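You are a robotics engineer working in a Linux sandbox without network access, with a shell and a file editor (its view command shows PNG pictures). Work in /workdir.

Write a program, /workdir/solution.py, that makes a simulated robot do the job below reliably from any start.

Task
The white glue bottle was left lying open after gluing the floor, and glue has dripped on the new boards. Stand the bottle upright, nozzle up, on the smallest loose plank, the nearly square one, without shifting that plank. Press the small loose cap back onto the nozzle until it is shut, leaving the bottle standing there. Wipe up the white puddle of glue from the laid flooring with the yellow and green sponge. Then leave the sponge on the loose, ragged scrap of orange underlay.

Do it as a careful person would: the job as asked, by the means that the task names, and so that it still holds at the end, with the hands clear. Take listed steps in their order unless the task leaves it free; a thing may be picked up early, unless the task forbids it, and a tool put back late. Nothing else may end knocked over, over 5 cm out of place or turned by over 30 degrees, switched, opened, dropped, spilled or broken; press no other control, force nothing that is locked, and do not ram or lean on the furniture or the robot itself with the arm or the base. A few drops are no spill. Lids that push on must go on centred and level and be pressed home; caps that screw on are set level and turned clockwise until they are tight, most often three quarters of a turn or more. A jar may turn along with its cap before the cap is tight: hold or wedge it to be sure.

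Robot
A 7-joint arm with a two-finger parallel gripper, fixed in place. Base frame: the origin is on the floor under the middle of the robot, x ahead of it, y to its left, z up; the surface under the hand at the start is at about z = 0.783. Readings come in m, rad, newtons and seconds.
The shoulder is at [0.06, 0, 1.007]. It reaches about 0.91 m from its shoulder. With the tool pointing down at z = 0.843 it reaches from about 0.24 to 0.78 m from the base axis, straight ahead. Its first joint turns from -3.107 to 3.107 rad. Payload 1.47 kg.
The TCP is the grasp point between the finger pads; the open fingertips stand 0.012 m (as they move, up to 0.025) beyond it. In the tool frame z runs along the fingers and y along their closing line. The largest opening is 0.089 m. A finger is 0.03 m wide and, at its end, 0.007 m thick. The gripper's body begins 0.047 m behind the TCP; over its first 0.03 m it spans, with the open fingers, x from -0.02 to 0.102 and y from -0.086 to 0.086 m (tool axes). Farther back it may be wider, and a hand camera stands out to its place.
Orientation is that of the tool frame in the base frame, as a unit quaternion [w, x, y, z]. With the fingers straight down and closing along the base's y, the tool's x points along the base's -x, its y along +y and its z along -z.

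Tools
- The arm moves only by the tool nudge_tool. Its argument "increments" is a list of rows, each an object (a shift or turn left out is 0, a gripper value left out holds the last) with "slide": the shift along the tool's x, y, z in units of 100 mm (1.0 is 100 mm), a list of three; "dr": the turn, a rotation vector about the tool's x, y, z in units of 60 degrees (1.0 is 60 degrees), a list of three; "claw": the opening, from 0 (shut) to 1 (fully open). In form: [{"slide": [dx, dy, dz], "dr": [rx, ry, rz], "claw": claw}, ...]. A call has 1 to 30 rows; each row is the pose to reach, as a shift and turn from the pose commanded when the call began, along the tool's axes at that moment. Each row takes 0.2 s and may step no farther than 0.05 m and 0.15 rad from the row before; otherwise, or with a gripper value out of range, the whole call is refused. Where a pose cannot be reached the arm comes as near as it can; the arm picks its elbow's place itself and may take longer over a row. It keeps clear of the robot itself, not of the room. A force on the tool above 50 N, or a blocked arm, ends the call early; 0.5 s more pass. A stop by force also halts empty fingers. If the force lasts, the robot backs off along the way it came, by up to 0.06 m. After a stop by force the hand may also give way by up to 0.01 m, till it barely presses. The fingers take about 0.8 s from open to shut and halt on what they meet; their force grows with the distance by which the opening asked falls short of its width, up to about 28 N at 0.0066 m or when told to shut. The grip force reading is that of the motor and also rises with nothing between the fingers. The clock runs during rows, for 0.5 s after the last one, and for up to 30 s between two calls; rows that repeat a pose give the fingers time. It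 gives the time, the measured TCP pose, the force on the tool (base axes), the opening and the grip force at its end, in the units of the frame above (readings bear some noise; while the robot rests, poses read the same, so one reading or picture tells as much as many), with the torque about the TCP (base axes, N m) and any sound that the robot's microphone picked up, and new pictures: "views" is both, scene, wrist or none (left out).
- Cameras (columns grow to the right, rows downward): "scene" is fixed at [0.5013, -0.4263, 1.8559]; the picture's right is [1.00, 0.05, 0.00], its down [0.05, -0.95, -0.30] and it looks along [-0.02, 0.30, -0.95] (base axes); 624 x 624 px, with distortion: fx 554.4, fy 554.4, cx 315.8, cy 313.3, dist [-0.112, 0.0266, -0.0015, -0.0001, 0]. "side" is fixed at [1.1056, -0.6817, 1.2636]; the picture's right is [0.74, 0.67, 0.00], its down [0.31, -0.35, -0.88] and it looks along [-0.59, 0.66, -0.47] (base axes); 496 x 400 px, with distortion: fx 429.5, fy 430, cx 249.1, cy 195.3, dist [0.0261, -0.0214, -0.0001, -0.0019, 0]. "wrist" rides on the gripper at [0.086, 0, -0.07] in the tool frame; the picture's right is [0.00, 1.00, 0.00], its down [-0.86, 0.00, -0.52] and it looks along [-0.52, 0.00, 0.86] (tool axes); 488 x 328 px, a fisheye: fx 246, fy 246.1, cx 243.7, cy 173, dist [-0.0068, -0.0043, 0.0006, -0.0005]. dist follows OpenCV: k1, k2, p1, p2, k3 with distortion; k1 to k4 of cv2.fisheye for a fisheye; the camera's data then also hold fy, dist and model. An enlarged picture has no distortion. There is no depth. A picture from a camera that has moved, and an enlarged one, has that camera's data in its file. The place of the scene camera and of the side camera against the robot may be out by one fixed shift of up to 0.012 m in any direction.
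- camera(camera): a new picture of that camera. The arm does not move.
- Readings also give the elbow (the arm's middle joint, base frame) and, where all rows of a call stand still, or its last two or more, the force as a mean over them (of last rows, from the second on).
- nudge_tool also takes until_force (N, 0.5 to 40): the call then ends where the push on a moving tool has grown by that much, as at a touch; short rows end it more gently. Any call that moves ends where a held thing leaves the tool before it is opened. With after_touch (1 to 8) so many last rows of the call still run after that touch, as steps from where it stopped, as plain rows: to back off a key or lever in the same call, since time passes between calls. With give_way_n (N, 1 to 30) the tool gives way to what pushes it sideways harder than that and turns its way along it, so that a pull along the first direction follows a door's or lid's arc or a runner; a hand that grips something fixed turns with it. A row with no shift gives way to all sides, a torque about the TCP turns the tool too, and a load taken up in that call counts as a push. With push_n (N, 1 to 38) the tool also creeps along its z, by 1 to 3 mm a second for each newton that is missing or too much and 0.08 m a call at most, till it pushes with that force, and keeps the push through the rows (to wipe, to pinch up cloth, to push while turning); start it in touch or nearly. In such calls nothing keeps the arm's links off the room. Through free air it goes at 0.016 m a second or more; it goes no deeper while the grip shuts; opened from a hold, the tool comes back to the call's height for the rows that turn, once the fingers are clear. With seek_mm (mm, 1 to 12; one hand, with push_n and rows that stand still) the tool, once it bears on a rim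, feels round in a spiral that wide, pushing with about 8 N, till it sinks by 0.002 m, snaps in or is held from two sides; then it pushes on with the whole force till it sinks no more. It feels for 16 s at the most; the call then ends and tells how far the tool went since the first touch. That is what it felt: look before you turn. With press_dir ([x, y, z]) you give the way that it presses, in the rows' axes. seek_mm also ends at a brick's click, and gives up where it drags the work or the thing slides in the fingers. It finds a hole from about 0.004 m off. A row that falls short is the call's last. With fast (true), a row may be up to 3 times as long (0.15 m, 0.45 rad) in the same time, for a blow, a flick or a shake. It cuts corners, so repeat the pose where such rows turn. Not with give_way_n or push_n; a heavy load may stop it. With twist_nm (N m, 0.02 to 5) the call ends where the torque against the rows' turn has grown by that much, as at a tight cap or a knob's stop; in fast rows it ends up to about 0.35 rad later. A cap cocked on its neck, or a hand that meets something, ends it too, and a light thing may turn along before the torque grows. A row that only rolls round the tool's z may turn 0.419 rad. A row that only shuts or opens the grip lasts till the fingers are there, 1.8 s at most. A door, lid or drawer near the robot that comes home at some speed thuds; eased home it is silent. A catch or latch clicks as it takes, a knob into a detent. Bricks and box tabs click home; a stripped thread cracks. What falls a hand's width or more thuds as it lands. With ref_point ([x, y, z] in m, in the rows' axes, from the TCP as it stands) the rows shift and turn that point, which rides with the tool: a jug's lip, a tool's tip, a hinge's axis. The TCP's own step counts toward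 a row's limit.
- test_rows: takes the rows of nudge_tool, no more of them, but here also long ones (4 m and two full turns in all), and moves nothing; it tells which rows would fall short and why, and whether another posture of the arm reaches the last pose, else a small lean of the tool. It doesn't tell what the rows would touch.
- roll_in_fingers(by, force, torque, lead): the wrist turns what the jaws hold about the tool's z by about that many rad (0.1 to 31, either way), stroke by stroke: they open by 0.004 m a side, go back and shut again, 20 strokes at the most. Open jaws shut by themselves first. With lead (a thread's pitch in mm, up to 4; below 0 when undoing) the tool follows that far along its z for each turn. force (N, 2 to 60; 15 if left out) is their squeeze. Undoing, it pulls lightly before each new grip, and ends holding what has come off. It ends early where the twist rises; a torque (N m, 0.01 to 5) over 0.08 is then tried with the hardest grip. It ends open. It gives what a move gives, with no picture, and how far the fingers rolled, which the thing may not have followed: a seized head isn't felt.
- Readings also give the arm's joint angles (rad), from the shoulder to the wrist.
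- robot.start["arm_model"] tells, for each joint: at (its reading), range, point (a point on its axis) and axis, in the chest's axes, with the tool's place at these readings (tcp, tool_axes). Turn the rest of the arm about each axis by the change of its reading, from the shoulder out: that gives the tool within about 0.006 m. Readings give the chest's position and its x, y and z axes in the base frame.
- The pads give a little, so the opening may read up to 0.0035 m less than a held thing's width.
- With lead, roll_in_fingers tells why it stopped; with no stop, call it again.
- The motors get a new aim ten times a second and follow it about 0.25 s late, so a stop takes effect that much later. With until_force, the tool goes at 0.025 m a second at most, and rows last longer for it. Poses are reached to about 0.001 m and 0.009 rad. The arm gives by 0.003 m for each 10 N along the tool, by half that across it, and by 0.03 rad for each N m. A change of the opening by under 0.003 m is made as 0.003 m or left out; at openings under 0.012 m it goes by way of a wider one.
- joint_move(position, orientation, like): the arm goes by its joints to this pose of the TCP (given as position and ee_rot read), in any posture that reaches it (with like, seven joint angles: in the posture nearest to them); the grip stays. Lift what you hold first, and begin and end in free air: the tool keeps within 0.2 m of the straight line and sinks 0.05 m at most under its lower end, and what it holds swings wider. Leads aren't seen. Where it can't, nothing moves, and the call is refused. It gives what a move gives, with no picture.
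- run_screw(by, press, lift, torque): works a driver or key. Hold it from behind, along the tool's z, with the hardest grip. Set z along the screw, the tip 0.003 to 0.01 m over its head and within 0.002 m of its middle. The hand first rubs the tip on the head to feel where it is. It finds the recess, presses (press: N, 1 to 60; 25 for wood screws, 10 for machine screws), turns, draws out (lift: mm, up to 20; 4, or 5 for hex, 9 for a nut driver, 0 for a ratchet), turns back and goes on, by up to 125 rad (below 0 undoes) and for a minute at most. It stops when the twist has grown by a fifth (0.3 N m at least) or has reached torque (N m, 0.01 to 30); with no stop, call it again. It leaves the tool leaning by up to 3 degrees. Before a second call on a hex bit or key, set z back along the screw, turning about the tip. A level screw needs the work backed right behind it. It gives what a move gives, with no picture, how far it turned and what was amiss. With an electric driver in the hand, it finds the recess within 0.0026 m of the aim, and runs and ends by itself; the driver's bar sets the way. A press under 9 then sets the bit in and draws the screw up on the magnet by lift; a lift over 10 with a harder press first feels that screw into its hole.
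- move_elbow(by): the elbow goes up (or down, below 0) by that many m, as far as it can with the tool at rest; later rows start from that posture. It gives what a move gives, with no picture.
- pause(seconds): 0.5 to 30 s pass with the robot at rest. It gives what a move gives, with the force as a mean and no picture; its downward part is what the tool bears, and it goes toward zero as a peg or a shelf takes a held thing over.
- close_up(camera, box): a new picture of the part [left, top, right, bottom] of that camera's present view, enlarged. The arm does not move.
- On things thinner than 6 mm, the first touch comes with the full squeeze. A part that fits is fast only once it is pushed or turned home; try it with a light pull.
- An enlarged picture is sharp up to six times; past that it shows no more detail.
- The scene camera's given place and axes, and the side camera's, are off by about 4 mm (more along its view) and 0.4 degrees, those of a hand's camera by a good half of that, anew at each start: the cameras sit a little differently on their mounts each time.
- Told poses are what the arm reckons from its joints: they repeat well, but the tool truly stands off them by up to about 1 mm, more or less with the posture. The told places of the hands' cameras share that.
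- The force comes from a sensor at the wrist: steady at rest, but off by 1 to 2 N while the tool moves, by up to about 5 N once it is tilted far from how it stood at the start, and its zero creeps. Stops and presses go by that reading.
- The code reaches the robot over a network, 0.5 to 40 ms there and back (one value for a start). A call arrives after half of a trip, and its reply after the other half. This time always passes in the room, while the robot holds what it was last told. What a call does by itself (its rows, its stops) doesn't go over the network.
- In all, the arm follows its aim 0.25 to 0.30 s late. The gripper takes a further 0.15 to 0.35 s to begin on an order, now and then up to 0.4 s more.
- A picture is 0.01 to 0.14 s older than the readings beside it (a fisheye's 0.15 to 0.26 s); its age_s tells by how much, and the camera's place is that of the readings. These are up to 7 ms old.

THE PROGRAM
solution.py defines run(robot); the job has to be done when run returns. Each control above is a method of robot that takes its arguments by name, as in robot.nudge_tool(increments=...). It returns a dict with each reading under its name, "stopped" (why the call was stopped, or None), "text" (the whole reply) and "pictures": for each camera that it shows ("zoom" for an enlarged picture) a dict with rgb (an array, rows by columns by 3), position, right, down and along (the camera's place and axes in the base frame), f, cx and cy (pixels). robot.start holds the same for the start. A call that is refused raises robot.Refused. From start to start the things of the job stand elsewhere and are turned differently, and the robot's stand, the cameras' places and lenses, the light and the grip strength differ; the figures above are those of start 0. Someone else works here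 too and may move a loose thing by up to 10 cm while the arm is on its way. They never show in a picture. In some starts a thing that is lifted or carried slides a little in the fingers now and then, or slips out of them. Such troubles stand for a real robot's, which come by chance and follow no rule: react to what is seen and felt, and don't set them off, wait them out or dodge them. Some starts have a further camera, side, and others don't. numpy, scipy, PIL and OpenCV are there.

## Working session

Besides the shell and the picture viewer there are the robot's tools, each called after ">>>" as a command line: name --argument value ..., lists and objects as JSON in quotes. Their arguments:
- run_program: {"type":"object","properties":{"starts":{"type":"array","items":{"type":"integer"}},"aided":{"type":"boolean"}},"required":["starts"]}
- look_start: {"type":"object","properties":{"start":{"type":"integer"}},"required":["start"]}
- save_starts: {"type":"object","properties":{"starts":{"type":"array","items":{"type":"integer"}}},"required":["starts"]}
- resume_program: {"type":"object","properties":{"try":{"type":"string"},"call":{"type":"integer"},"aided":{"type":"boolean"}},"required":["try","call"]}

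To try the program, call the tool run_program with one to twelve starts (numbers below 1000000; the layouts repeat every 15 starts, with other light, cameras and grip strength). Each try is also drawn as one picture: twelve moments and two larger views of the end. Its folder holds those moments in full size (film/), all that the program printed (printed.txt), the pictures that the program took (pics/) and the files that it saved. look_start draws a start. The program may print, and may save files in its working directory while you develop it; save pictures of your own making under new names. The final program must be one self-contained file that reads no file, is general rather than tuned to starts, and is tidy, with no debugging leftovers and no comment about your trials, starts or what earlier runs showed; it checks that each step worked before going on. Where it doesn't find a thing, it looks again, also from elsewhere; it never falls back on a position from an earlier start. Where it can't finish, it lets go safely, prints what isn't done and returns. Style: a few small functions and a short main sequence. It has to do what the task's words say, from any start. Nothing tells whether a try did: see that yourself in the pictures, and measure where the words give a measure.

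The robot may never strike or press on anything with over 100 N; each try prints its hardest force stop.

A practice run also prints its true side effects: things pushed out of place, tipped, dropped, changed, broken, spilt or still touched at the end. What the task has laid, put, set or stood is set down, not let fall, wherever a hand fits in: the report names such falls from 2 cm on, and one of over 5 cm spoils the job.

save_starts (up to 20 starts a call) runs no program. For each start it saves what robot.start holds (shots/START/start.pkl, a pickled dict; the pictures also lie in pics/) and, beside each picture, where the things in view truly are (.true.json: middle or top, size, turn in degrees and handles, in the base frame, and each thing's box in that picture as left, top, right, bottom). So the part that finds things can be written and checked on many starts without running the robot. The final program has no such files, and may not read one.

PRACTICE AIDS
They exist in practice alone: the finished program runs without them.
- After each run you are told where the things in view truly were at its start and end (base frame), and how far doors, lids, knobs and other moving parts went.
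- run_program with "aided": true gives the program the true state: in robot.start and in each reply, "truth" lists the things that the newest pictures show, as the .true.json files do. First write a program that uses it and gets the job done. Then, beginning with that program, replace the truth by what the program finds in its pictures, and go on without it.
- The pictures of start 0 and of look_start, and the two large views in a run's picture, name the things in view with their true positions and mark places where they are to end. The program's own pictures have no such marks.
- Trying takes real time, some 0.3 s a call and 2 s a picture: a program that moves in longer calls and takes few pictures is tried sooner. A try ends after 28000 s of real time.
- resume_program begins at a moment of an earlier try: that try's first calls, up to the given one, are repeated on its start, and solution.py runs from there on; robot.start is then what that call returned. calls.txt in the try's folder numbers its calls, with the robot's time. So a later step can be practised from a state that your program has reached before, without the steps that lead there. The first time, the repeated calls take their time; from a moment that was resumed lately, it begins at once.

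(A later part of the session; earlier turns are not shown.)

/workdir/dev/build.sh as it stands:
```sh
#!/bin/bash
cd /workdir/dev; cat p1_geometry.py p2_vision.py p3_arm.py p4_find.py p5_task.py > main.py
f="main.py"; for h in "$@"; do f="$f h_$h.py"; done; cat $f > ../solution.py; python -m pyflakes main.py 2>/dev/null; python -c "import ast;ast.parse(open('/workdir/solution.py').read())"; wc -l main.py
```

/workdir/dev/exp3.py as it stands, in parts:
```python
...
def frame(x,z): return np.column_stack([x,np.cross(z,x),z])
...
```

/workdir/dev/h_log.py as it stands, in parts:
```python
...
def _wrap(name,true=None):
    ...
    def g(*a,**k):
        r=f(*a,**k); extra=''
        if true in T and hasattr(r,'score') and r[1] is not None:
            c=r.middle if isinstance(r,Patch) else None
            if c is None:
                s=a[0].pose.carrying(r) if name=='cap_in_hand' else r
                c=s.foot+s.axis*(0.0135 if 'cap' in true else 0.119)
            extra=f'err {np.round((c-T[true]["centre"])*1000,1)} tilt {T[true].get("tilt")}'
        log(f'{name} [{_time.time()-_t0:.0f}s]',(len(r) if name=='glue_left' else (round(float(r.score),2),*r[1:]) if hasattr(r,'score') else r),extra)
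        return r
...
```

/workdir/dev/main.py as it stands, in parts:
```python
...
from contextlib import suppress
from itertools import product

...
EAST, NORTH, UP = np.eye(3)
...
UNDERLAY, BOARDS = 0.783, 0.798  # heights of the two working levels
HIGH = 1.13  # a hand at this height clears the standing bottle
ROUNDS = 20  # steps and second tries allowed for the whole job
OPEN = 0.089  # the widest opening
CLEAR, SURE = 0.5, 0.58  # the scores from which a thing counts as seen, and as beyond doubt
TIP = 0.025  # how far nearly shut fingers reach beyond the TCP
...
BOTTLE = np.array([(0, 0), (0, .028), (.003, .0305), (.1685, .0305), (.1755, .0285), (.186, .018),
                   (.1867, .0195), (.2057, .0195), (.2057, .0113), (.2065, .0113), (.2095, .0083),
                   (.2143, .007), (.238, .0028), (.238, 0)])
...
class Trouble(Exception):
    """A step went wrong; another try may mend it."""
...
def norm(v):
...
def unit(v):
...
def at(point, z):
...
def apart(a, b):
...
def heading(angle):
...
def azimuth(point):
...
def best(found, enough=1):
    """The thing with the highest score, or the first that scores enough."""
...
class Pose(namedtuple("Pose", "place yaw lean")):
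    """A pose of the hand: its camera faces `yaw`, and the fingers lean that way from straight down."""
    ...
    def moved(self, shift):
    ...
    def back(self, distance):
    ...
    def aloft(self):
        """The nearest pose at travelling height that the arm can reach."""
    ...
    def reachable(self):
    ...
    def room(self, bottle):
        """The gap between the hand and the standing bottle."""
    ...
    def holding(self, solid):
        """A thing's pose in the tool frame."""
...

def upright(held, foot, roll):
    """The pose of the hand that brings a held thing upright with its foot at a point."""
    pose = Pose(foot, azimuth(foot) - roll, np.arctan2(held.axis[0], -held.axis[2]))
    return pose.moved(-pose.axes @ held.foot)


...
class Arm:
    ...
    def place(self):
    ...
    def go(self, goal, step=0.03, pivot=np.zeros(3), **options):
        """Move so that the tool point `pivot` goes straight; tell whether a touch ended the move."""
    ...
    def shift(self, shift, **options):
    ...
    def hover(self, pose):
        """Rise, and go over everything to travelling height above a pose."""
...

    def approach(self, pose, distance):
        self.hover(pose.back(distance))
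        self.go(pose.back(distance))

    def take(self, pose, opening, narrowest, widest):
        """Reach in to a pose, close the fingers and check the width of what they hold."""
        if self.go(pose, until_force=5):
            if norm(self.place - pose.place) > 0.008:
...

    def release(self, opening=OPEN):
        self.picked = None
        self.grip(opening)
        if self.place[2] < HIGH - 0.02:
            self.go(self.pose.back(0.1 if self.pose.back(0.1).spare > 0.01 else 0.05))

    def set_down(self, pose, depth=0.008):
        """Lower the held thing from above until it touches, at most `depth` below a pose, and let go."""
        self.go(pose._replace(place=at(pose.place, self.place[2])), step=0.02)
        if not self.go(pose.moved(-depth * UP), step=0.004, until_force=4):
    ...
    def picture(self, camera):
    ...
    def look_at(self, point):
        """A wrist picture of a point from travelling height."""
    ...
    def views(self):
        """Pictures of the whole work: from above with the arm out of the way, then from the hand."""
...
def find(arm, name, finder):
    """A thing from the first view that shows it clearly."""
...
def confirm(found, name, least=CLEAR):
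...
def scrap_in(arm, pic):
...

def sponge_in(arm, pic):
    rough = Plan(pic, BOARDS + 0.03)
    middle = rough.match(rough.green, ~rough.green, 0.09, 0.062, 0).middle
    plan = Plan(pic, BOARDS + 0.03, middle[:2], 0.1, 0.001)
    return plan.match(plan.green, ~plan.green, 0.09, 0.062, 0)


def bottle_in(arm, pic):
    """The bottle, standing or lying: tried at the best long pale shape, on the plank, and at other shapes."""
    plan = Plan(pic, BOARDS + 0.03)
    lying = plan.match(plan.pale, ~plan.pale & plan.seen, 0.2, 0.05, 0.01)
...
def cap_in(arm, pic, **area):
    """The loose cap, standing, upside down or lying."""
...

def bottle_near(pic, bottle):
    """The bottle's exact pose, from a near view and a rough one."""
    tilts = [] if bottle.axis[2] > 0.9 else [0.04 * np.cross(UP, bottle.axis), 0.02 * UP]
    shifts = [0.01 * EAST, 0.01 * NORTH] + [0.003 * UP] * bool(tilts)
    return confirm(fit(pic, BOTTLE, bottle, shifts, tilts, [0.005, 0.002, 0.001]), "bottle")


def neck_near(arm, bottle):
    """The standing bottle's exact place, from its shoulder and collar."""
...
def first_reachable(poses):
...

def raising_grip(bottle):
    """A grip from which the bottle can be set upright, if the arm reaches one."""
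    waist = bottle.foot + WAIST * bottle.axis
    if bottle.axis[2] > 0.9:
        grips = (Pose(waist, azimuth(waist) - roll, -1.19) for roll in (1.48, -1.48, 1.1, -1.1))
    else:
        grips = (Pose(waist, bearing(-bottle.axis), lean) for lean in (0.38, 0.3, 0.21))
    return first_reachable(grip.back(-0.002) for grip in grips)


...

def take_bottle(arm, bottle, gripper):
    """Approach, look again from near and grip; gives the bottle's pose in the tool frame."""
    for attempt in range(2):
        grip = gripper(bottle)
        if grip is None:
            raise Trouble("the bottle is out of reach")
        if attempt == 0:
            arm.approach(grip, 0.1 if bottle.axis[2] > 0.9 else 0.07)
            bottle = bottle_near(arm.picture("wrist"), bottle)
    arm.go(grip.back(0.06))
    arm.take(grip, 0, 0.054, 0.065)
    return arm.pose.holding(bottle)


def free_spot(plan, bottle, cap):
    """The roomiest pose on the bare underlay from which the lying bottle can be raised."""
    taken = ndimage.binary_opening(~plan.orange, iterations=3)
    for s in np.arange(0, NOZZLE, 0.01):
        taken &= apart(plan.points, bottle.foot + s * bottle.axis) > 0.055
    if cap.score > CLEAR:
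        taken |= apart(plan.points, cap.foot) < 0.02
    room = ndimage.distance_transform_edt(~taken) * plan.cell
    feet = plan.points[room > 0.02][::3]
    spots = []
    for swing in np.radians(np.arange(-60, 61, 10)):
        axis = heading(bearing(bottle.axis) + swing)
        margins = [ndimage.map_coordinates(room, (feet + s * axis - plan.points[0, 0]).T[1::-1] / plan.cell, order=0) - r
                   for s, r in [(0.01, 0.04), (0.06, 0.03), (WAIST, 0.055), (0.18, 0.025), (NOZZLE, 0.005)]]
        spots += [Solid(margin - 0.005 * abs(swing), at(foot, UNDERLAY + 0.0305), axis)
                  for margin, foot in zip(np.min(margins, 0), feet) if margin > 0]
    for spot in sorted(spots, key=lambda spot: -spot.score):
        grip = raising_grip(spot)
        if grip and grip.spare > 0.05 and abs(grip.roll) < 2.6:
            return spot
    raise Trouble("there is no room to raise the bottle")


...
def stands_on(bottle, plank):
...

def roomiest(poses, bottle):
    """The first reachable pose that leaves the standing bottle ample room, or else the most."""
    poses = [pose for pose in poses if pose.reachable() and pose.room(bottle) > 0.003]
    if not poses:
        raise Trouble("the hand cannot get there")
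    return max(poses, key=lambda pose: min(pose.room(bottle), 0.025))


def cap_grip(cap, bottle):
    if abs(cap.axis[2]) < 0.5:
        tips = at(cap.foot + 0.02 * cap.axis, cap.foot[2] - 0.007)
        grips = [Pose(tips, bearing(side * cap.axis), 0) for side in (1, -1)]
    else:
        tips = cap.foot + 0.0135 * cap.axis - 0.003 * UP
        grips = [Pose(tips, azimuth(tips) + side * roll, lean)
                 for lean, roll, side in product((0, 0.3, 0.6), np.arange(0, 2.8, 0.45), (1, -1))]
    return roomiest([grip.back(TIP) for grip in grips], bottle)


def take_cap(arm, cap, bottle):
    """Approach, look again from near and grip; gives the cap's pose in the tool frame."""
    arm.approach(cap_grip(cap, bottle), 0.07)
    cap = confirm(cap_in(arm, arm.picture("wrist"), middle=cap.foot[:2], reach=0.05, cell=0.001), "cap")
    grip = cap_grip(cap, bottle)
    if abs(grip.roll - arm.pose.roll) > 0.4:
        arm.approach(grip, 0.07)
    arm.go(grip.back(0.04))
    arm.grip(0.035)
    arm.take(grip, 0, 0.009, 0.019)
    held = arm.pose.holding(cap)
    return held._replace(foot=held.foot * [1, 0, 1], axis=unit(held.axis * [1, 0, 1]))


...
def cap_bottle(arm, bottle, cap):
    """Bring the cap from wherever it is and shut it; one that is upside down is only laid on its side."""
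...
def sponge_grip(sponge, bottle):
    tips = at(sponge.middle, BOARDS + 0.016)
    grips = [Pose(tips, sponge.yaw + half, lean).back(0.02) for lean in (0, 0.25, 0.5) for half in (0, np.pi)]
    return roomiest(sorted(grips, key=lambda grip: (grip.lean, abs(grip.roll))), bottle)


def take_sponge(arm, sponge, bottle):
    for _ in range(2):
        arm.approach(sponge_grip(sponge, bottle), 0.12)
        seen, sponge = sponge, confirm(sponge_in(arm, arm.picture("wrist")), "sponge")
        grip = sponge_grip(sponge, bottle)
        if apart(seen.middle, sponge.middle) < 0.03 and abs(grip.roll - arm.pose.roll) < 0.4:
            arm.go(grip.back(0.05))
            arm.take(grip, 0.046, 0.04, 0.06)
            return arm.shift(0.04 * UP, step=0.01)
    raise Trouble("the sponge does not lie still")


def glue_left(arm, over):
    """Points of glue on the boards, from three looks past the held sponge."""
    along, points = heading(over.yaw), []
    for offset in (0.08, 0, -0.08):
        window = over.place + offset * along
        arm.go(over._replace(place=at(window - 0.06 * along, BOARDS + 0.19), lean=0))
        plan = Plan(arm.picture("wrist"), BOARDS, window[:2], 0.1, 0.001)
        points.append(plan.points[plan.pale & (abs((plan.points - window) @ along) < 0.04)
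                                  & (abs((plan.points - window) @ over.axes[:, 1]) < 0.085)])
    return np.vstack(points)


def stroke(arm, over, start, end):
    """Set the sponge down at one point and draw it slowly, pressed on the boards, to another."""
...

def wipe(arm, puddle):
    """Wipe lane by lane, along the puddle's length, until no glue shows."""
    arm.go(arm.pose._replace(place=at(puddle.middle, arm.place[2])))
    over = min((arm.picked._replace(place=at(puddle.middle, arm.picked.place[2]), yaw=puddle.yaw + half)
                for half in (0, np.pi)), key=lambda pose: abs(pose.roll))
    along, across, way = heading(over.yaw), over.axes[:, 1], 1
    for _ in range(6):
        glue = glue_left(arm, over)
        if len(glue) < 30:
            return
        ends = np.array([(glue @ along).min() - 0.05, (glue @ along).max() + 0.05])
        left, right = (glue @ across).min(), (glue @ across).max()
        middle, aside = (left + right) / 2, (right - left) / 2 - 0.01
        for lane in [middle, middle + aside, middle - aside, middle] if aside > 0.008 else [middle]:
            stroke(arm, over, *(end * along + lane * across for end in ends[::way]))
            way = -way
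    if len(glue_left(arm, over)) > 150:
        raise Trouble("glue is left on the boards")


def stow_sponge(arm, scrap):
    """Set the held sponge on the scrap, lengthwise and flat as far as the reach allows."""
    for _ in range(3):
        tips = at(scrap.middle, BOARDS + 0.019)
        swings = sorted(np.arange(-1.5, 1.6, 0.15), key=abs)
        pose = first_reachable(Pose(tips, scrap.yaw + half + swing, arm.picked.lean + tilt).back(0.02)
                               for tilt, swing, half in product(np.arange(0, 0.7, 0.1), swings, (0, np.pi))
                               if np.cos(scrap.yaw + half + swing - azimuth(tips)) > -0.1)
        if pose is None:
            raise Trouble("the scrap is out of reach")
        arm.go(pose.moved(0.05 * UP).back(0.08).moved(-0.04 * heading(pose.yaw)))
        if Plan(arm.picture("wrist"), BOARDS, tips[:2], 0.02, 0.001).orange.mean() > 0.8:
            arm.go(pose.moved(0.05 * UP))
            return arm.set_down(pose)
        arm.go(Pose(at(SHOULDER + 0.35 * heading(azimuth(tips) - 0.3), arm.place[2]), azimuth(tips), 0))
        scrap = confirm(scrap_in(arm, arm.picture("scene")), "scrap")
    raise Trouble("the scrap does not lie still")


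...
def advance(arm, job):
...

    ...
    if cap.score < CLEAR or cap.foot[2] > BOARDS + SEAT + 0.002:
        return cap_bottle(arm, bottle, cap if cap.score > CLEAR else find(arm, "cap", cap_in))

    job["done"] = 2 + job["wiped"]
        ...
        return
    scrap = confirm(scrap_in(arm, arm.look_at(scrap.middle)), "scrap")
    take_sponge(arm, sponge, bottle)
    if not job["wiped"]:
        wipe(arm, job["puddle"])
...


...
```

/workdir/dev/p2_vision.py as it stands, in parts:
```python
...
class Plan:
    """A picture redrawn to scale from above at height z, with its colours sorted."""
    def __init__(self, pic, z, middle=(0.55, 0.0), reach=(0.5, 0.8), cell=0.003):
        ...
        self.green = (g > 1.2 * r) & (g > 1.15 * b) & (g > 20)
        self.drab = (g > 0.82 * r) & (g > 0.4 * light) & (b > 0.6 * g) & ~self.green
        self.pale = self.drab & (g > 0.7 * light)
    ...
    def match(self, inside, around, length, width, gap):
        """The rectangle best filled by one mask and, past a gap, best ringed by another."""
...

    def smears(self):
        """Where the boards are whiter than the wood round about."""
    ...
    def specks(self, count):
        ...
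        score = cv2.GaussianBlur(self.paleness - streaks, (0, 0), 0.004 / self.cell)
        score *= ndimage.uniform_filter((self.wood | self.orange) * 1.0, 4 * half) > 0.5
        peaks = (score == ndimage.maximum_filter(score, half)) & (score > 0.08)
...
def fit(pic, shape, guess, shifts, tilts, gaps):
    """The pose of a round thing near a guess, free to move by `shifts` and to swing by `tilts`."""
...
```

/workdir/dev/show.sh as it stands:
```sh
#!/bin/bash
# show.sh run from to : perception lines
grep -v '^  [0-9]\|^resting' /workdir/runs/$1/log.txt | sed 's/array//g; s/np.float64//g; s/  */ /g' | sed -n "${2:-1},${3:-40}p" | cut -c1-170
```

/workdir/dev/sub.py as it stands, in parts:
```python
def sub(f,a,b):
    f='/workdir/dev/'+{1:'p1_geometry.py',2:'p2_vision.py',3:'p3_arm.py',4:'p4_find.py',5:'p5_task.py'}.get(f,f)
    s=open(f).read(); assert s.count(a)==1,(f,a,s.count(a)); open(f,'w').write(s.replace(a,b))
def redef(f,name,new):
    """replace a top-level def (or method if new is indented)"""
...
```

View /workdir/pics/m.png

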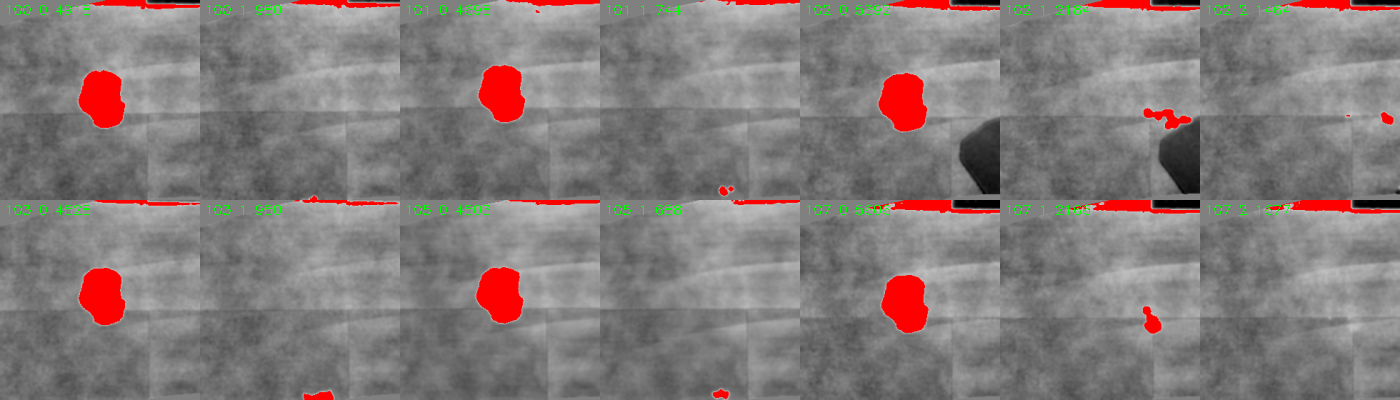

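```bash
cd /workdir/dev; python - <<'E'
from sub import *
s=open('p2_vision.py').read()
a=s.index('    def smears(self):'); b=s.index('        score *= ndimage.uniform_filter')
s=s[:a]+'''    def spots(self, image, length, blur):
        """What stands out of an image once all that is longer than `length` is taken away."""
        half, streaks = int(length / 2 / self.cell), 0
        for step in heading(np.radians(np.arange(0, 180, 10)))[:, :2] * half:
            line = cv2.line(np.zeros((2 * half + 1,) * 2, np.uint8),
                            *(np.rint(half + side * step).astype(int) for side in (1, -1)), 1)
            streaks = np.maximum(streaks, cv2.morphologyEx(image, cv2.MORPH_OPEN, line))
        return cv2.GaussianBlur(image - streaks, (0, 0), blur / self.cell)

    def smears(self, within):
        """Where the boards are whiter than the wood round about."""
        boards = within & self.seen & ~ndimage.binary_dilation(self.orange, iterations=int(0.008 / self.cell))
        return self.spots(np.where(boards, self.tint, np.median(self.tint[within])), 0.11, 0.001) > 0.065

    def specks(self, count):
        """The most striking small pale spots on the work."""
        half = int(0.022 / self.cell)
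        score = self.spots(self.paleness, 0.044, 0.004)
'''+s[b:]
open('p2_vision.py','w').write(s)

sub(1,'CLEAR, SURE = 0.5, 0.58','CLEAR, SURE = 0.5, 0.62')
sub(1,'''def upright(held''','''def peeking(point, yaw, lean):
    """A pose from which the wrist camera sees a point past the held sponge."""
    pose = Pose(point, yaw, lean)
    return pose.moved(-pose.axes @ (0.066, 0, 0.3))


def upright(held''')
redef(3,'release','''    def release(self, opening=OPEN):
        """Open the fingers, no wider than asked while they are round the thing, and draw back."""
        self.picked = None
        self.grip(opening)
        if self.place[2] < HIGH - 0.02:
            self.go(self.pose.back(0.1 if self.pose.back(0.1).spare > 0.01 else 0.05))
        if opening < OPEN:
            self.grip(OPEN)
''')
redef(3,'approach','''    def approach(self, pose, distance):
        """Come to a distance before a pose: directly if it is near, otherwise over the top."""
        goal = pose.back(distance)
        if norm(goal.place - self.place) > 0.05 or not np.allclose(goal.axes, self.axes, atol=0.3):
            self.hover(goal)
        self.go(goal)
''')
redef(4,'find','''def find(arm, name, finder, closer=lambda found: found):
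    """A thing from the first view that shows it clearly and that a closer look bears out."""
    for pic in arm.views():
        found = finder(arm, pic)
        if found.score > CLEAR:
            with suppress(Trouble):
                return closer(found)
    raise Trouble(f"the {name} is nowhere to be seen")
''')
redef(4,'bottle_near','''def bottle_near(pic, bottle):
    """The bottle's exact pose, from a near view and a rough one."""
    tilts = [] if bottle.axis[2] > 0.9 else [0.04 * np.cross(UP, bottle.axis), 0.01 * UP]
    shifts = 0.008 * np.array([EAST, NORTH, unit(bottle.foot + 0.1 * bottle.axis - pic["position"])])
    return confirm(fit(pic, BOTTLE, bottle, shifts, tilts, [0.008, 0.004, 0.002, 0.001]), "bottle")
''')
redef(5,'take_bottle','''def take_bottle(arm, bottle, gripper):
    """Approach, look again from near and grip; gives the bottle's pose in the tool frame."""
    distance = 0.1 if bottle.axis[2] > 0.9 else 0.07
    arm.approach(needed(gripper(bottle), "bottle"), distance)
    bottle = bottle_near(arm.picture("wrist"), bottle)
    grip = needed(gripper(bottle), "bottle")
    arm.approach(grip, distance - 0.01)
    arm.take(grip, 0, 0.054, 0.065)
    return arm.pose.holding(bottle)
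''')
sub(5,'''def raising_grip(''','''def needed(pose, name):
    if pose is None:
        raise Trouble(f"the {name} is out of reach")
    return pose


def raising_grip(''')
redef(5,'roomiest','''def roomiest(poses, bottle):
    """The first reachable pose that leaves the standing bottle ample room, or else the most."""
    return max((pose for pose in poses if pose.reachable() and pose.room(bottle) > 0.003),
               key=lambda pose: min(pose.room(bottle), 0.035), default=None)
''')
sub(5,'return roomiest([grip.back(TIP) for grip in grips], bottle)','return needed(roomiest([grip.back(TIP) for grip in grips], bottle), "cap")')
redef(5,'take_cap','''def cap_near(arm, bottle, cap):
    """The cap's exact pose, seen from where the hand is about to take it."""
    arm.approach(cap_grip(cap, bottle), 0.07)
    return confirm(cap_in(arm, arm.picture("wrist"), middle=cap.foot[:2], reach=0.05, cell=0.001), "cap", 0.55)


def take_cap(arm, cap, bottle):
    """Grip the cap with the fingertips; gives its pose in the tool frame."""
    grip = cap_grip(cap, bottle)
    arm.approach(grip, 0.04)
    arm.grip(0.035)
    arm.take(grip, 0, 0.009, 0.019)
    held = arm.pose.holding(cap)
    return held._replace(foot=held.foot * [1, 0, 1], axis=unit(held.axis * [1, 0, 1]))
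''')
sub(5,'return roomiest(sorted(grips, key=lambda grip: (grip.lean, abs(grip.roll))), bottle)','return needed(roomiest(sorted(grips, key=lambda grip: (grip.lean, abs(grip.roll))), bottle), "sponge")')
redef(5,'take_sponge','''def take_sponge(arm, sponge, bottle):
    """Approach, look again from near, grip and lift."""
    arm.approach(sponge_grip(sponge, bottle), 0.12)
    grip = sponge_grip(confirm(sponge_in(arm, arm.picture("wrist")), "sponge"), bottle)
    arm.approach(grip, 0.09)
    arm.go(grip.back(0.05))
    arm.take(grip, 0.046, 0.04, 0.06)
    arm.shift(0.04 * UP, step=0.01)
''')
redef(5,'glue_left','''def turned(grip, point, yaw):
    """The hand with the sponge over a point and along a direction, with the wrist least twisted."""
    return min((grip._replace(place=at(point, grip.place[2]), yaw=yaw + half) for half in (0, np.pi)),
               key=lambda pose: abs(pose.roll))


def glue_left(arm, middle):
    """Points of glue and of underlay round the puddle's place, from three looks past the held sponge."""
    yaw, glue, underlay = azimuth(middle), [], []
    for offset in (-0.11, 0, 0.11):
        spot = middle + offset * heading(yaw)
        arm.go(peeking(spot, yaw, 0))
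        plan = Plan(arm.picture("wrist"), BOARDS, middle[:2], 0.25, 0.002)
        strip = abs((plan.points - spot) @ heading(yaw)) < 0.056
        glue.append(plan.points[plan.smears(strip) & (apart(plan.points, middle) < 0.145)])
        underlay.append(plan.points[plan.orange])
    return np.vstack(glue), np.vstack(underlay)


def lanes(glue, underlay, yaw):
    """How much underlay the sponge would touch, and its strokes, to and fro, over the glue."""
    axes = heading(np.array([yaw, yaw + np.pi / 2]))
    low, high = np.percentile(glue @ axes.T, [0, 100], axis=0)
    middle, (reach, aside) = (low + high) / 2, (high - low) / 2 - (0, 0.01)
    offsets = [0, 0, aside, -aside, 0] if aside > 0.008 else [0, 0]
    touched = np.all(abs(underlay @ axes.T - middle) < (reach + 0.1, max(offsets) + 0.04), 1).sum()
    return touched, yaw, [(middle + [(-way * (reach + 0.05), offset), (way * (reach + 0.005), offset)]) @ axes
                          for offset, way in zip(offsets, cycle((1, -1)))]
''')
redef(5,'wipe','''def wipe(arm, puddle):
    """Wipe patch after patch, along the puddle's length if the underlay allows, until no glue shows."""
    arm.go(turned(arm.pose, puddle.middle, azimuth(puddle.middle)))
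    swings = sorted(np.arange(-1.5, 1.6, 0.25), key=abs)
    for _ in range(6):
        glue, underlay = glue_left(arm, puddle.middle)
        if len(glue) < DROP:
            return
        patch = max((glue[apart(glue, point) < 0.055] for point in glue[::5]), key=len)
        touched, yaw, strokes = min((lanes(patch, underlay, puddle.yaw + swing) for swing in swings),
                                    key=lambda plan: plan[0] // 10)
        if touched > 10 and len(glue) < 8 * DROP:
            return
        for start, end in strokes:
            stroke(arm, turned(arm.picked, patch.mean(0), yaw), start, end)
        arm.shift(0.04 * UP)
    if len(glue_left(arm, puddle.middle)[0]) > 8 * DROP:
        raise Trouble("glue is left on the boards")
''')
sub(1,'from itertools import product','from functools import partial\nfrom itertools import cycle, product')
sub(1,'OPEN = 0.089','DROP = 15  # the size of a single drop of glue, in cells of 2 by 2 mm\nOPEN = 0.089')
redef(5,'stow_sponge','''def stow_sponge(arm, scrap):
    """Set the held sponge on the scrap, lengthwise and flat as far as the reach allows."""
    tips = at(scrap.middle, BOARDS + 0.019)
    swings = sorted(np.arange(-1.5, 1.6, 0.15), key=abs)
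    poses = (Pose(tips, scrap.yaw + half + swing, arm.picked.lean + tilt).back(0.02)
             for tilt, swing, half in product(np.arange(0, 0.7, 0.1), swings, (0, np.pi))
             if np.cos(scrap.yaw + half + swing - azimuth(tips)) > -0.1)
    pose = needed(first_reachable(poses), "scrap")
    arm.go(peeking(tips, azimuth(tips), 0.35))
    if Plan(arm.picture("wrist"), BOARDS, tips[:2], 0.025, 0.001).orange.mean() < 0.9:
        raise Trouble("the scrap is not where it was seen")
    arm.go(pose.moved(0.05 * UP))
    arm.set_down(pose)
''')
sub(5,'''        return cap_bottle(arm, bottle, cap if cap.score > CLEAR else find(arm, "cap", cap_in))
''','''        cap = cap if cap.score > CLEAR else find(arm, "cap", cap_in, partial(cap_near, arm, bottle))
        return cap_bottle(arm, bottle, cap)
''')
sub(5,'''    scrap = confirm(scrap_in(arm, arm.look_at(scrap.middle)), "scrap")
    take_sponge(arm, sponge, bottle)
''','''    scrap = confirm(scrap_in(arm, arm.look_at(scrap.middle)), "scrap")
    take_sponge(arm, sponge, bottle)
''')
sub('h_log.py',"(len(r) if name=='glue_left'","(len(r[0]) if name=='glue_left'")
E
./build.sh log; grep -n "def advance" -A32 main.py
```

```text
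901 main.py
860:def advance(arm, job):
861-    """Look at how things stand, and do the first step that is still open."""
862-    job["puddle"] = job["puddle"] or find(arm, "puddle", puddle_in)
863-    plank, bottle = find(arm, "plank", plank_in), find(arm, "bottle", bottle_in)
864-    job["done"] = 0
865-    if not stands_on(bottle, plank):
866-        bottle = bottle_near(arm.look_at(bottle.foot + 0.1 * bottle.axis), bottle)
867-        return (stand_bottle if raising_grip(bottle) else fetch_bottle)(arm, bottle, plank)
868-
869-    job["done"] = 1
870-    arm.hover(Pose(bottle.foot, azimuth(bottle.foot), 0))
871-    bottle = neck_near(arm, bottle._replace(foot=at(bottle.foot, BOARDS)))
872-    cap = cap_on(arm, bottle)
873-    if cap.score < CLEAR or cap.foot[2] > BOARDS + SEAT + 0.002:
874-        cap = cap if cap.score > CLEAR else find(arm, "cap", cap_in, partial(cap_near, arm, bottle))
875-        return cap_bottle(arm, bottle, cap)
876-
877-    job["done"] = 2 + job["wiped"]
878-    sponge, scrap = find(arm, "sponge", sponge_in), find(arm, "scrap", scrap_in)
879-    if job["wiped"] and apart(sponge.middle, scrap.middle) < 0.04:
880-        job["done"] = 4
881-        return
882-    scrap = confirm(scrap_in(arm, arm.look_at(scrap.middle)), "scrap")
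883-    take_sponge(arm, sponge, bottle)
884-    if not job["wiped"]:
885-        wipe(arm, job["puddle"])
886-        job["wiped"] = True
887-    stow_sponge(arm, scrap)
888-
889-
890-def run(robot):
891-    arm, job = Arm(robot), {"done": 0, "puddle": None, "wiped": False}
892-    for _ in range(ROUNDS):
```

```bash
cd /workdir/dev; python - <<'E'
from sub import *
sub(5,'''    plank, bottle = find(arm, "plank", plank_in), find(arm, "bottle", bottle_in)
    job["done"] = 0
    if not stands_on(bottle, plank):
        bottle = bottle_near(arm.look_at(bottle.foot + 0.1 * bottle.axis), bottle)
        return (stand_bottle if raising_grip(bottle) else fetch_bottle)(arm, bottle, plank)

    job["done"] = 1
    arm.hover(Pose(bottle.foot, azimuth(bottle.foot), 0))
    bottle = neck_near(arm, bottle._replace(foot=at(bottle.foot, BOARDS)))
''','''    plank = find(arm, "plank", plank_in)
    placed, bottle = find(arm, "bottle", bottle_in, partial(examine_bottle, arm, plank))
    job["done"] = int(placed)
    if not placed:
        return (stand_bottle if raising_grip(bottle) else fetch_bottle)(arm, bottle, plank)

''')
redef(5,'stands_on','''def examine_bottle(arm, plank, bottle):
    """Whether the bottle stands on the plank, and its pose from a closer look."""
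    offset = heading(plank.yaw + np.array([0, np.pi / 2])) @ (bottle.foot - plank.middle)
    if bottle.axis[2] > 0.9 and np.all(abs(offset) < (0.045, 0.03)):
        arm.hover(Pose(bottle.foot, azimuth(bottle.foot), 0))
        return True, neck_near(arm, bottle._replace(foot=at(bottle.foot, BOARDS)))
    return False, bottle_near(arm.look_at(bottle.foot + 0.1 * bottle.axis), bottle)
''')
sub(5,'''    arm.take(grip, 0.046, 0.04, 0.06)
    arm.shift(0.04 * UP, step=0.01)
''','''    arm.take(grip, 0.046, 0.04, 0.06)
    arm.shift(0.04 * UP, step=0.01)
    arm.go(arm.pose.aloft())
''')
sub(5,'''    arm.go(turned(arm.pose, puddle.middle, azimuth(puddle.middle)))
''','')
redef(4,'sponge_in','''def sponge_in(arm, pic):
    """The sponge by its green face, or by its yellow one if it has turned over."""
    def face(colour):
        rough = Plan(pic, BOARDS + 0.03)
        middle = rough.match(colour(rough), ~colour(rough), 0.09, 0.062, 0).middle
        plan = Plan(pic, BOARDS + 0.03, middle[:2], 0.1, 0.001)
        return plan.match(colour(plan), ~colour(plan), 0.09, 0.062, 0)

    return best(map(face, map(attrgetter, ("green", "yellow"))), 0.7)
''')
sub(1,'from itertools import cycle, product','from itertools import cycle, product\nfrom operator import attrgetter')
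sub(2,'''        self.drab =''','''        self.yellow = (2 * g - r - b > 0.2 * r + 5) & (b < 0.6 * g) & ~self.green
        self.drab =''')
E
./build.sh log
```

```text
907 main.py
```

>>> run_program --starts '[102,104,107,108,109,110,111,112,113,114]' --aided true

```text
start 102: the program ran to its end; ended at 365 s after 237 calls; force stops 0; side effects: none; picture: runs/015_start102/film.png
truly, at the start (base frame, m): floor glue bottle middle [0.75, 0.078, 0.813], turned -73.0 degrees; short plank middle [0.378, 0.037, 0.79], turned 0.0 degrees; sponge middle [0.335, -0.092, 0.814]; underlay scrap middle [0.607, -0.456, 0.799], turned -6.0 degrees; nozzle cap middle [0.58, -0.1, 0.796], turned -90.0 degrees
truly, at the end (base frame, m): floor glue bottle middle [0.379, 0.041, 0.917], turned 22.0 degrees; short plank middle [0.378, 0.037, 0.79], turned 0.0 degrees; sponge middle [0.595, -0.457, 0.817]; underlay scrap middle [0.607, -0.456, 0.799], turned -6.0 degrees; nozzle cap middle [0.379, 0.041, 1.028], turned -70.0 degrees
The job is done.
real 521s

start 104: the program ran to its end; ended at 408 s after 267 calls; force stops 0; side effects: none; picture: runs/015_start104/film.png
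truly, at the start (base frame, m): floor glue bottle middle [0.8, 0.078, 0.813], turned -73.0 degrees; short plank middle [0.428, 0.037, 0.79], turned 0.0 degrees; sponge middle [0.342, -0.304, 0.814]; underlay scrap middle [0.667, -0.448, 0.799], turned 9.0 degrees
truly, at the end (base frame, m): floor glue bottle middle [0.432, 0.036, 0.917], turned 20.0 degrees; short plank middle [0.428, 0.037, 0.79], turned 0.0 degrees; sponge middle [0.659, -0.455, 0.817]; underlay scrap middle [0.667, -0.448, 0.799], turned 9.0 degrees; nozzle cap middle [0.432, 0.036, 1.028], turned -74.0 degrees
Looking again: the bottle is not where it was seen
The job is done.
real 549s

start 107: the program ran to its end; ended at 363 s after 230 calls; force stops 0; side effects: none; picture: runs/015_start107/film.png
truly, at the start (base frame, m): floor glue bottle middle [0.75, 0.128, 0.813], turned -73.0 degrees; short plank middle [0.378, 0.087, 0.79], turned 0.0 degrees; sponge middle [0.403, -0.135, 0.814]; underlay scrap middle [0.706, -0.488, 0.799], turned -46.0 degrees; nozzle cap middle [0.58, -0.05, 0.796], turned -90.0 degrees
truly, at the end (base frame, m): floor glue bottle middle [0.381, 0.086, 0.917], turned -161.0 degrees; short plank middle [0.378, 0.087, 0.79], turned 0.0 degrees; sponge middle [0.698, -0.485, 0.817]; underlay scrap middle [0.705, -0.487, 0.799], turned -46.0 degrees; nozzle cap middle [0.381, 0.086, 1.028], turned -69.0 degrees
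The job is done.
real 509s

start 108: the program ran to its end; ended at 777 s after 565 calls; force stops 0; side effects: sponge was laid on the spill, not wiped over it; picture: runs/015_start108/film.png
truly, at the start (base frame, m): floor glue bottle middle [0.7, 0.128, 0.813], turned -73.0 degrees; short plank middle [0.328, 0.087, 0.79], turned 0.0 degrees; sponge middle [0.347, -0.067, 0.814]; underlay scrap middle [0.559, -0.489, 0.799], turned -107.0 degrees; nozzle cap middle [0.53, -0.05, 0.796], turned -90.0 degrees
truly, at the end (base frame, m): floor glue bottle middle [0.335, 0.076, 0.917], turned -158.0 degrees; short plank middle [0.328, 0.088, 0.79], turned 0.0 degrees; sponge middle [0.347, -0.067, 0.814]; underlay scrap middle [0.559, -0.489, 0.799], turned -107.0 degrees; full plank middle [0.655, 0.342, 0.82], turned -82.0 degrees; full plank middle [0.651, 0.333, 0.805], turned -83.0 degrees; full plank middle [0.647, 0.324, 0.79], turned -83.0 degrees; nozzle cap middle [0.368, 0.055, 0.811], turned -51.0 degrees
Looking again: the fingers lost their hold
Looking again: the cap is nowhere to be seen
Looking again: the cap is nowhere to be seen
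Looking again: the cap is nowhere to be seen
Looking again: the cap is nowhere to be seen
Looking again: the cap is nowhere to be seen
Looking again: the cap is nowhere to be seen
Not done: shutting the cap; wiping up the glue; leaving the sponge on 
real 900s

start 109: the program ran to its end; ended at 718 s after 552 calls; force stops 0; side effects: sponge was laid on the spill, not wiped over it; picture: runs/015_start109/film.png
truly, at the start (base frame, m): floor glue bottle middle [0.75, 0.178, 0.813], turned -73.0 degrees; short plank middle [0.378, 0.137, 0.79], turned 0.0 degrees; sponge middle [0.332, -0.01, 0.814]; underlay scrap middle [0.704, -0.385, 0.799], turned -25.0 degrees; nozzle cap middle [0.58, 0.0, 0.796], turned -90.0 degrees
truly, at the end (base frame, m): floor glue bottle middle [0.382, 0.139, 0.917], turned -154.0 degrees; short plank middle [0.378, 0.137, 0.79], turned 0.0 degrees; sponge middle [0.332, -0.01, 0.814]; underlay scrap middle [0.704, -0.385, 0.799], turned -25.0 degrees; full plank middle [0.705, 0.392, 0.82], turned -82.0 degrees; full plank middle [0.701, 0.383, 0.805], turned -83.0 degrees; full plank middle [0.697, 0.374, 0.79], turned -84.0 degrees; nozzle cap middle [0.431, 0.108, 0.811], turned -75.0 degrees
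Looking again: the fingers lost their hold
Looking again: the cap is nowhere to be seen
Looking again: the cap is nowhere to be seen
Looking again: the cap is nowhere to be seen
Looking again: the cap is nowhere to be seen
Looking again: the cap is nowhere to be seen
Looking again: the cap is nowhere to be seen
Not done: shutting the cap; wiping up the glue; leaving the sponge on 
real 794s

start 110: the program ran to its end; ended at 425 s after 314 calls; force stops 0; side effects: none; picture: runs/015_start110/film.png
truly, at the start (base frame, m): floor glue bottle middle [0.7, 0.278, 0.813], turned -73.0 degrees; short plank middle [0.328, 0.237, 0.79], turned 0.0 degrees; sponge middle [0.274, 0.077, 0.814]; underlay scrap middle [0.641, -0.357, 0.799], turned -130.0 degrees
truly, at the end (base frame, m): floor glue bottle middle [0.33, 0.241, 0.917], turned -135.0 degrees; short plank middle [0.328, 0.237, 0.79], turned 0.0 degrees; sponge middle [0.657, -0.35, 0.817]; underlay scrap middle [0.64, -0.357, 0.799], turned -129.0 degrees; nozzle cap middle [0.33, 0.241, 1.028], turned -61.0 degrees
The job is done.
real 582s

start 111: the program ran to its end; ended at 492 s after 316 calls; force stops 0; side effects: none; picture: runs/015_start111/film.png
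truly, at the start (base frame, m): floor glue bottle middle [0.75, 0.328, 0.813], turned -73.0 degrees; short plank middle [0.378, 0.287, 0.79], turned 0.0 degrees; sponge middle [0.314, 0.132, 0.814]; underlay scrap middle [0.768, -0.265, 0.799], turned -32.0 degrees; nozzle cap middle [0.58, 0.15, 0.796], turned -90.0 degrees
truly, at the end (base frame, m): floor glue bottle middle [0.383, 0.291, 0.917], turned -134.0 degrees; short plank middle [0.378, 0.287, 0.79], turned 0.0 degrees; sponge middle [0.756, -0.259, 0.817]; underlay scrap middle [0.768, -0.264, 0.799], turned -32.0 degrees; nozzle cap middle [0.383, 0.291, 1.028], turned -77.0 degrees
Looking again: the fingers lost their hold
The job is done.
real 663s

start 112: the program ran to its end; ended at 357 s after 248 calls; force stops 0; side effects: sponge was laid on the spill, not wiped over it; picture: runs/015_start112/film.png
truly, at the start (base frame, m): floor glue bottle middle [0.8, 0.128, 0.813], turned -73.0 degrees; short plank middle [0.428, 0.087, 0.79], turned 0.0 degrees; sponge middle [0.478, -0.145, 0.814]; underlay scrap middle [0.707, -0.456, 0.799], turned -3.0 degrees; nozzle cap middle [0.63, -0.05, 0.796], turned -90.0 degrees; full plank middle [0.755, 0.342, 0.82], turned -82.0 degrees; full plank middle [0.751, 0.333, 0.805], turned -83.0 degrees; full plank middle [0.747, 0.324, 0.79], turned -84.0 degrees
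truly, at the end (base frame, m): floor glue bottle middle [0.429, 0.089, 0.917], turned 28.0 degrees; short plank middle [0.428, 0.087, 0.79], turned 0.0 degrees; sponge middle [0.478, -0.145, 0.814]; underlay scrap middle [0.707, -0.456, 0.799], turned -3.0 degrees; nozzle cap middle [0.63, -0.05, 0.796], turned -90.0 degrees
Looking again: the bottle is not where it was seen
Looking again: the bottle is not where it was seen
Looking again: the bottle is not where it was seen
Looking again: the bottle is not where it was seen
Looking again: the bottle is not where it was seen
Looking again: the bottle is not where it was seen
Looking again: the bottle is not where it was seen
Not done: standing the bottle on the plank; shutting the cap; wiping u
real 345s

start 113: the program ran to its end; ended at 375 s after 243 calls; force stops 0; side effects: none; picture: runs/015_start113/film.png
truly, at the start (base frame, m): floor glue bottle middle [0.75, 0.078, 0.813], turned -73.0 degrees; short plank middle [0.378, 0.037, 0.79], turned 0.0 degrees; sponge middle [0.434, -0.093, 0.814]; underlay scrap middle [0.701, -0.502, 0.799], turned 69.0 degrees; nozzle cap middle [0.58, -0.1, 0.796], turned -90.0 degrees
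truly, at the end (base frame, m): floor glue bottle middle [0.38, 0.039, 0.917], turned 20.0 degrees; short plank middle [0.378, 0.037, 0.79], turned 0.0 degrees; sponge middle [0.707, -0.519, 0.817]; underlay scrap middle [0.691, -0.5, 0.799], turned 70.0 degrees; nozzle cap middle [0.38, 0.039, 1.028], turned -70.0 degrees
The job is done.
real 577s

start 114: the program ran to its end; ended at 365 s after 230 calls; force stops 0; side effects: none; picture: runs/015_start114/film.png
truly, at the start (base frame, m): floor glue bottle middle [0.75, 0.428, 0.813], turned -73.0 degrees; short plank middle [0.378, 0.387, 0.79], turned 0.0 degrees; sponge middle [0.361, 0.233, 0.814]; underlay scrap middle [0.772, -0.169, 0.799], turned -161.0 degrees; nozzle cap middle [0.58, 0.25, 0.796], turned -90.0 degrees
truly, at the end (base frame, m): floor glue bottle middle [0.409, 0.36, 0.917], turned -125.0 degrees; short plank middle [0.378, 0.387, 0.79], turned 0.0 degrees; sponge middle [0.788, -0.16, 0.817]; underlay scrap middle [0.772, -0.168, 0.799], turned -161.0 degrees; nozzle cap middle [0.409, 0.36, 1.028], turned -68.0 degrees
The job is done.
real 577s
```

```bash
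cd /workdir; python dev/stat.py 015; L(){ sed 's/ q \[[^]]*\] F/ F/; s/array//g; s/np.float[0-9]*//g; s/  */ /g' | cut -c1-150; }; grep -B9 -A3 'lost their' runs/015_start108/log.txt | L; grep -B4 -A1 'lost their' runs/015_start109/log.txt | L;  grep -B3 -A1 'lost their' runs/015_start111/log.txt | L
```

```text
puddle_in 10 [0 0 0 0 0 0 0 0 0 0 0 0 0 0]
plank_in 154 true [0.77 0.8  0.94 0.97] err mean [-3.1  3.2  8. ] max [14.  14.5  8. ] false []
resting 449 [111  29   8   9  24  16  20  81  44  18   0   0   0   0]
bottle_in 72 true [0.42 0.52 0.65 0.71] err mean [-4.8  2.6  2.9] max [21.2 25.6 15.5] false []
bottle_near 48 true [0.53 0.56 0.6  0.71] err mean [ 0.2  0.9 -0.1] max [5.4 4.7 5.2] false []
cap_in 118 true [0.46 0.66 0.71 0.77] err mean [-2.2  0.6 -5. ] max [21.6 14.8 20.3] false [0.48 0.49 0.59 0.6 ]
free_spot 10 [0 0 0 0 0 0 0 0 0 0 0 0 0 0]
neck_near 43 true [0.47 0.48 0.55 0.61] err mean [-0.6 -0.6  0. ] max [2.3 1.7 0. ] false []
cap_on 36 true [0.16 0.21 0.62 0.65] err mean [-10.5   5.6  64.8] max [ 33.2  20.7 220.2] false [0.23 0.23 0.26 0.26]
cap_in_hand 17 true [0.47 0.5  0.55 0.6 ] err mean [-1.1 -0.4  0.5] max [1.9 1.6 2.3] false []
sponge_in 21 true [0.91 0.93 0.95 0.96] err mean [-2.2 -1.4 13. ] max [17.  18.2 14. ] false []
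scrap_in 21 true [0.74 0.77 0.91 0.95] err mean [-4.9 -0.8 -1. ] max [29.9 19.7  1. ] false []
cap_in [177s] (0.73, ([ 0.5297, -0.0509, 0.783 ]), ([0., 0., 1.])) err [-0.3 -0.9 0.5] tilt 0
 99 nudge 141.9 [0.5285, -0.0506, 0.8582] F [0.4, 0.0, 0.1] 0.0887 0.2 
 100 nudge 143.4 [0.5287, -0.0505, 0.8579] F [0.6, -0.1, 0.2] 0.0345 0.0 
 101 nudge 145.5 [0.5295, -0.051, 0.8185] F [0.1, 0.0, 0.1] 0.0345 0.1 {'until_force': 5} 
 102 nudge 146.8 [0.5295, -0.0509, 0.8185] F [0.3, 0.1, 0.4] 0.0148 24.1 
 103 nudge 148.2 [0.5298, -0.0513, 0.8485] F [0.3, -0.1, 0.0] 0.0148 24.0 
 104 nudge 150.7 [0.529, -0.0496, 1.129] F [0.4, -0.1, -0.3] 0.0148 23.7 
cap_in_hand [185s] (0.58, ([0. , 0.0005, 0.0332]), ([ 0.0207, -0.0173, -0.9996])) err [0.3 0.1 2.3] tilt 1
 107 nudge 153.2 [0.3354, 0.0733, 1.1288] F [0.5, 0.3, 0.0] 0.0 19.9 stopped in row 8: the held thing left the tool; th {'heard': 'thud'}
PRINT Looking again: the fingers lost their hold
 108 nudge 155.0 [0.3353, 0.0731, 1.129] F [0.3, 0.0, 0.1] 0.0887 0.0 
 109 nudge 155.7 [0.3352, 0.073, 1.1299] F [0.3, -0.1, 0.0] 0.0887 0.1 
 110 nudge 156.4 [0.3352, 0.073, 1.1297] F [0.3, 0.0, 0.0] 0.0887 0.0 
 121 nudge 176.3 [0.5782, -0.0004, 0.8481] F [-0.5, 0.0, 0.1] 0.0147 28.2 
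 122 nudge 178.9 [0.5775, -0.0012, 1.1298] F [-0.2, -0.3, -0.3] 0.0147 28.1 
cap_in_hand [260s] (0.5, ([0. , 0.0003, 0.0347]), ([-0.0019, -0.0105, -0.9999])) err [-1.6 -0.3 -0.4] tilt 1
 125 nudge 181.4 [0.3952, 0.1301, 1.1284] F [-0.2, -0.4, -0.2] 0.0 22.4 stopped in row 9: the held thing left the tool; th {'heard': 'thud'}
PRINT Looking again: the fingers lost their hold
 126 nudge 183.2 [0.3954, 0.1301, 1.1285] F [-0.3, -0.6, 0.1] 0.0883 0.1 
 148 nudge 233.9 [0.5781, 0.1488, 1.1295] F [-0.2, 0.0, -0.4] 0.0144 27.7 
cap_in_hand [333s] (0.49, ([0.0006, 0.0004, 0.0348]), ([-0.0172, 0.0039, -0.9998])) err [-1.6 -1.6 0.2] tilt 1
 151 nudge 235.8 [0.4782, 0.2207, 1.1295] F [0.1, 0.0, 0.0] 0.0 22.2 stopped in row 5: the held thing left the tool; th {'heard': 'thud'}
PRINT Looking again: the fingers lost their hold
 152 nudge 237.6 [0.478, 0.2207, 1.1294] F [-0.1, -0.2, 0.0] 0.0884 0.1 
```

```bash
cd /workdir; L(){ sed 's/ q \[[^]]*\] F/ F/; s/array//g; s/np.float[0-9]*//g; s/  */ /g' | cut -c1-150; }; grep -v '^resting\|^plank' runs/015_start114/log.txt | sed -n '34,56p' | L; dev/show.sh 015_start112 1 200 | grep 'bottle' | sed -n '1,7p;22,30p' | L
```

```text
 38 joint 60.3 [0.1152, 0.3249, 1.13] F [-0.5, 0.1, -0.3] 0.0888 0.1 
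 39 nudge 61.0 [0.1169, 0.3249, 1.1303] F [-0.3, 0.2, 0.3] 0.0888 0.0 
bottle_in [85s] (0.65, ([0.5154, 0.4234, 0.8285]), ([ 0.7419, -0.6705, 0. ])) err [ 3.7 -4.4 15.5] tilt 90
 43 nudge 65.8 [0.1168, 0.325, 1.1302] F [-0.1, 0.2, 0.1] 0.0888 0.1 
 44 nudge 66.5 [0.1168, 0.325, 1.1302] F [-0.3, 0.1, 0.2] 0.0888 0.0 
 45 joint 69.1 [0.531, 0.3176, 1.1294] F [0.2, 0.0, 0.2] 0.0888 0.1 
 46 nudge 71.2 [0.5321, 0.3172, 1.1305] F [0.0, 0.1, 0.1] 0.0888 0.1 
bottle_near [88s] (0.55, ([0.5107, 0.4301, 0.8167]), ([ 0.7396, -0.6731, -0.0015])) err [-1.3 2. 3.5] tilt 90
 48 nudge 72.4 [0.5321, 0.3172, 1.1295] F [-0.2, 0.0, 0.1] 0.0888 0.0 
 49 nudge 73.9 [0.5326, 0.317, 1.1299] F [-0.4, -0.5, -0.3] 0.0888 0.1 
 50 joint 75.1 [0.3816, 0.381, 1.1299] F [0.0, 0.1, 0.2] 0.0888 0.1 
 51 nudge 76.2 [0.3824, 0.3812, 1.1296] F [-0.2, 0.1, 0.3] 0.0888 0.0 
 53 nudge 78.0 [0.3823, 0.3816, 1.1299] F [-0.3, 0.1, 0.2] 0.0888 0.1 
 54 nudge 78.9 [0.3823, 0.3805, 1.1307] F [-0.1, 0.2, 0.5] 0.0888 0.0 
 55 joint 81.7 [0.527, 0.2735, 1.1301] F [-0.1, 0.0, 0.1] 0.0888 0.0 
 56 nudge 83.3 [0.5273, 0.2734, 1.1301] F [-0.3, -0.6, -0.1] 0.0888 0.0 
 57 nudge 86.0 [0.6209, 0.3291, 0.8792] F [0.0, -0.3, -0.2] 0.0888 0.1 
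bottle_near [98s] (0.65, ([0.5099, 0.4298, 0.8135]), ([ 0.7381, -0.6747, 0.0061])) err [-2.3 1.5 1.2] tilt 90
 59 nudge 87.4 [0.6177, 0.3306, 0.8681] F [-0.1, -0.1, -0.1] 0.0888 0.0 
 60 nudge 90.4 [0.6017, 0.3464, 0.8129] F [-0.1, 0.1, 0.0] 0.0888 0.1 {'until_force': 5} 
 61 nudge 92.2 [0.6017, 0.3464, 0.8129] F [0.2, 0.2, 0.2] 0.0601 28.2 
 62 nudge 93.6 [0.6018, 0.3459, 0.848] F [-0.1, 0.4, -3.0] 0.0601 28.0 
 63 nudge 98.5 [0.512, 0.4285, 0.9459] F [0.2, -0.1, -4.5] 0.0601 28.3 
bottle_in [26s] (0.63, ([0.6756, 0.0976, 0.8285]), ([0.9578, 0.2875, 0. ])) err [-10.4 3.9 15.5] tilt 90
bottle_near [31s] (0.56, ([0.6864, 0.0945, 0.8108]), ([0.9555, 0.2951, 0.0001])) err [ 0.1 1.6 -2.2] tilt 90
bottle_near [46s] (0.64, ([0.6845, 0.0926, 0.8139]), ([ 0.9558, 0.2938, -0.0033])) err [-1.8 -0.4 0.5] tilt 90
bottle_in [73s] (0.68, ([0.5793, 0.0398, 0.8285]), ([0.6797, 0.7335, 0. ])) err [-9.8 4.1 15.5] tilt 90
bottle_near [76s] (0.59, ([0.5896, 0.0362, 0.8131]), ([ 0.6772, 0.7358, -0.0006])) err [0.2 0.8 0. ] tilt 90
CONFIRM FAILS bottle Solid(score=(0.45322555), foot=([0.6 , 0.0468, 0.814 ]), axis=([0.678 , 0.735 , 0.0108]))
PRINT Looking again: the bottle is not where it was seen
CONFIRM FAILS bottle Solid(score=(0.45135197), foot=([0.5992, 0.0476, 0.8127]), axis=([0.6802, 0.733 , 0.0079]))
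PRINT Looking again: the bottle is not where it was seen
bottle_in [265s] (0.68, ([0.5795, 0.0398, 0.8285]), ([0.6805, 0.7327, 0. ])) err [-9.5 4. 15.5] tilt 90
bottle_near [269s] (0.58, ([0.5892, 0.0359, 0.8117]), ([0.676 , 0.7369, 0.001 ])) err [-0.3 0.6 -1.2] tilt 90
CONFIRM FAILS bottle Solid(score=(0.46982765), foot=([0.5998, 0.0468, 0.8139]), axis=([0.68 , 0.7331, 0.0121]))
PRINT Looking again: the bottle is not where it was seen
bottle_in [293s] (0.69, ([0.5796, 0.0398, 0.8285]), ([0.6791, 0.7341, 0. ])) err [-9.6 4.2 15.5] tilt 90
bottle_near [297s] (0.59, ([0.5893, 0.0363, 0.8128]), ([ 0.6776, 0.7355, -0.0009])) err [-0.1 0.8 -0.3] tilt 90
CONFIRM FAILS bottle Solid(score=(0.46476945), foot=([0.5998, 0.0466, 0.8126]), axis=([0.6804, 0.7327, 0.0144]))
```

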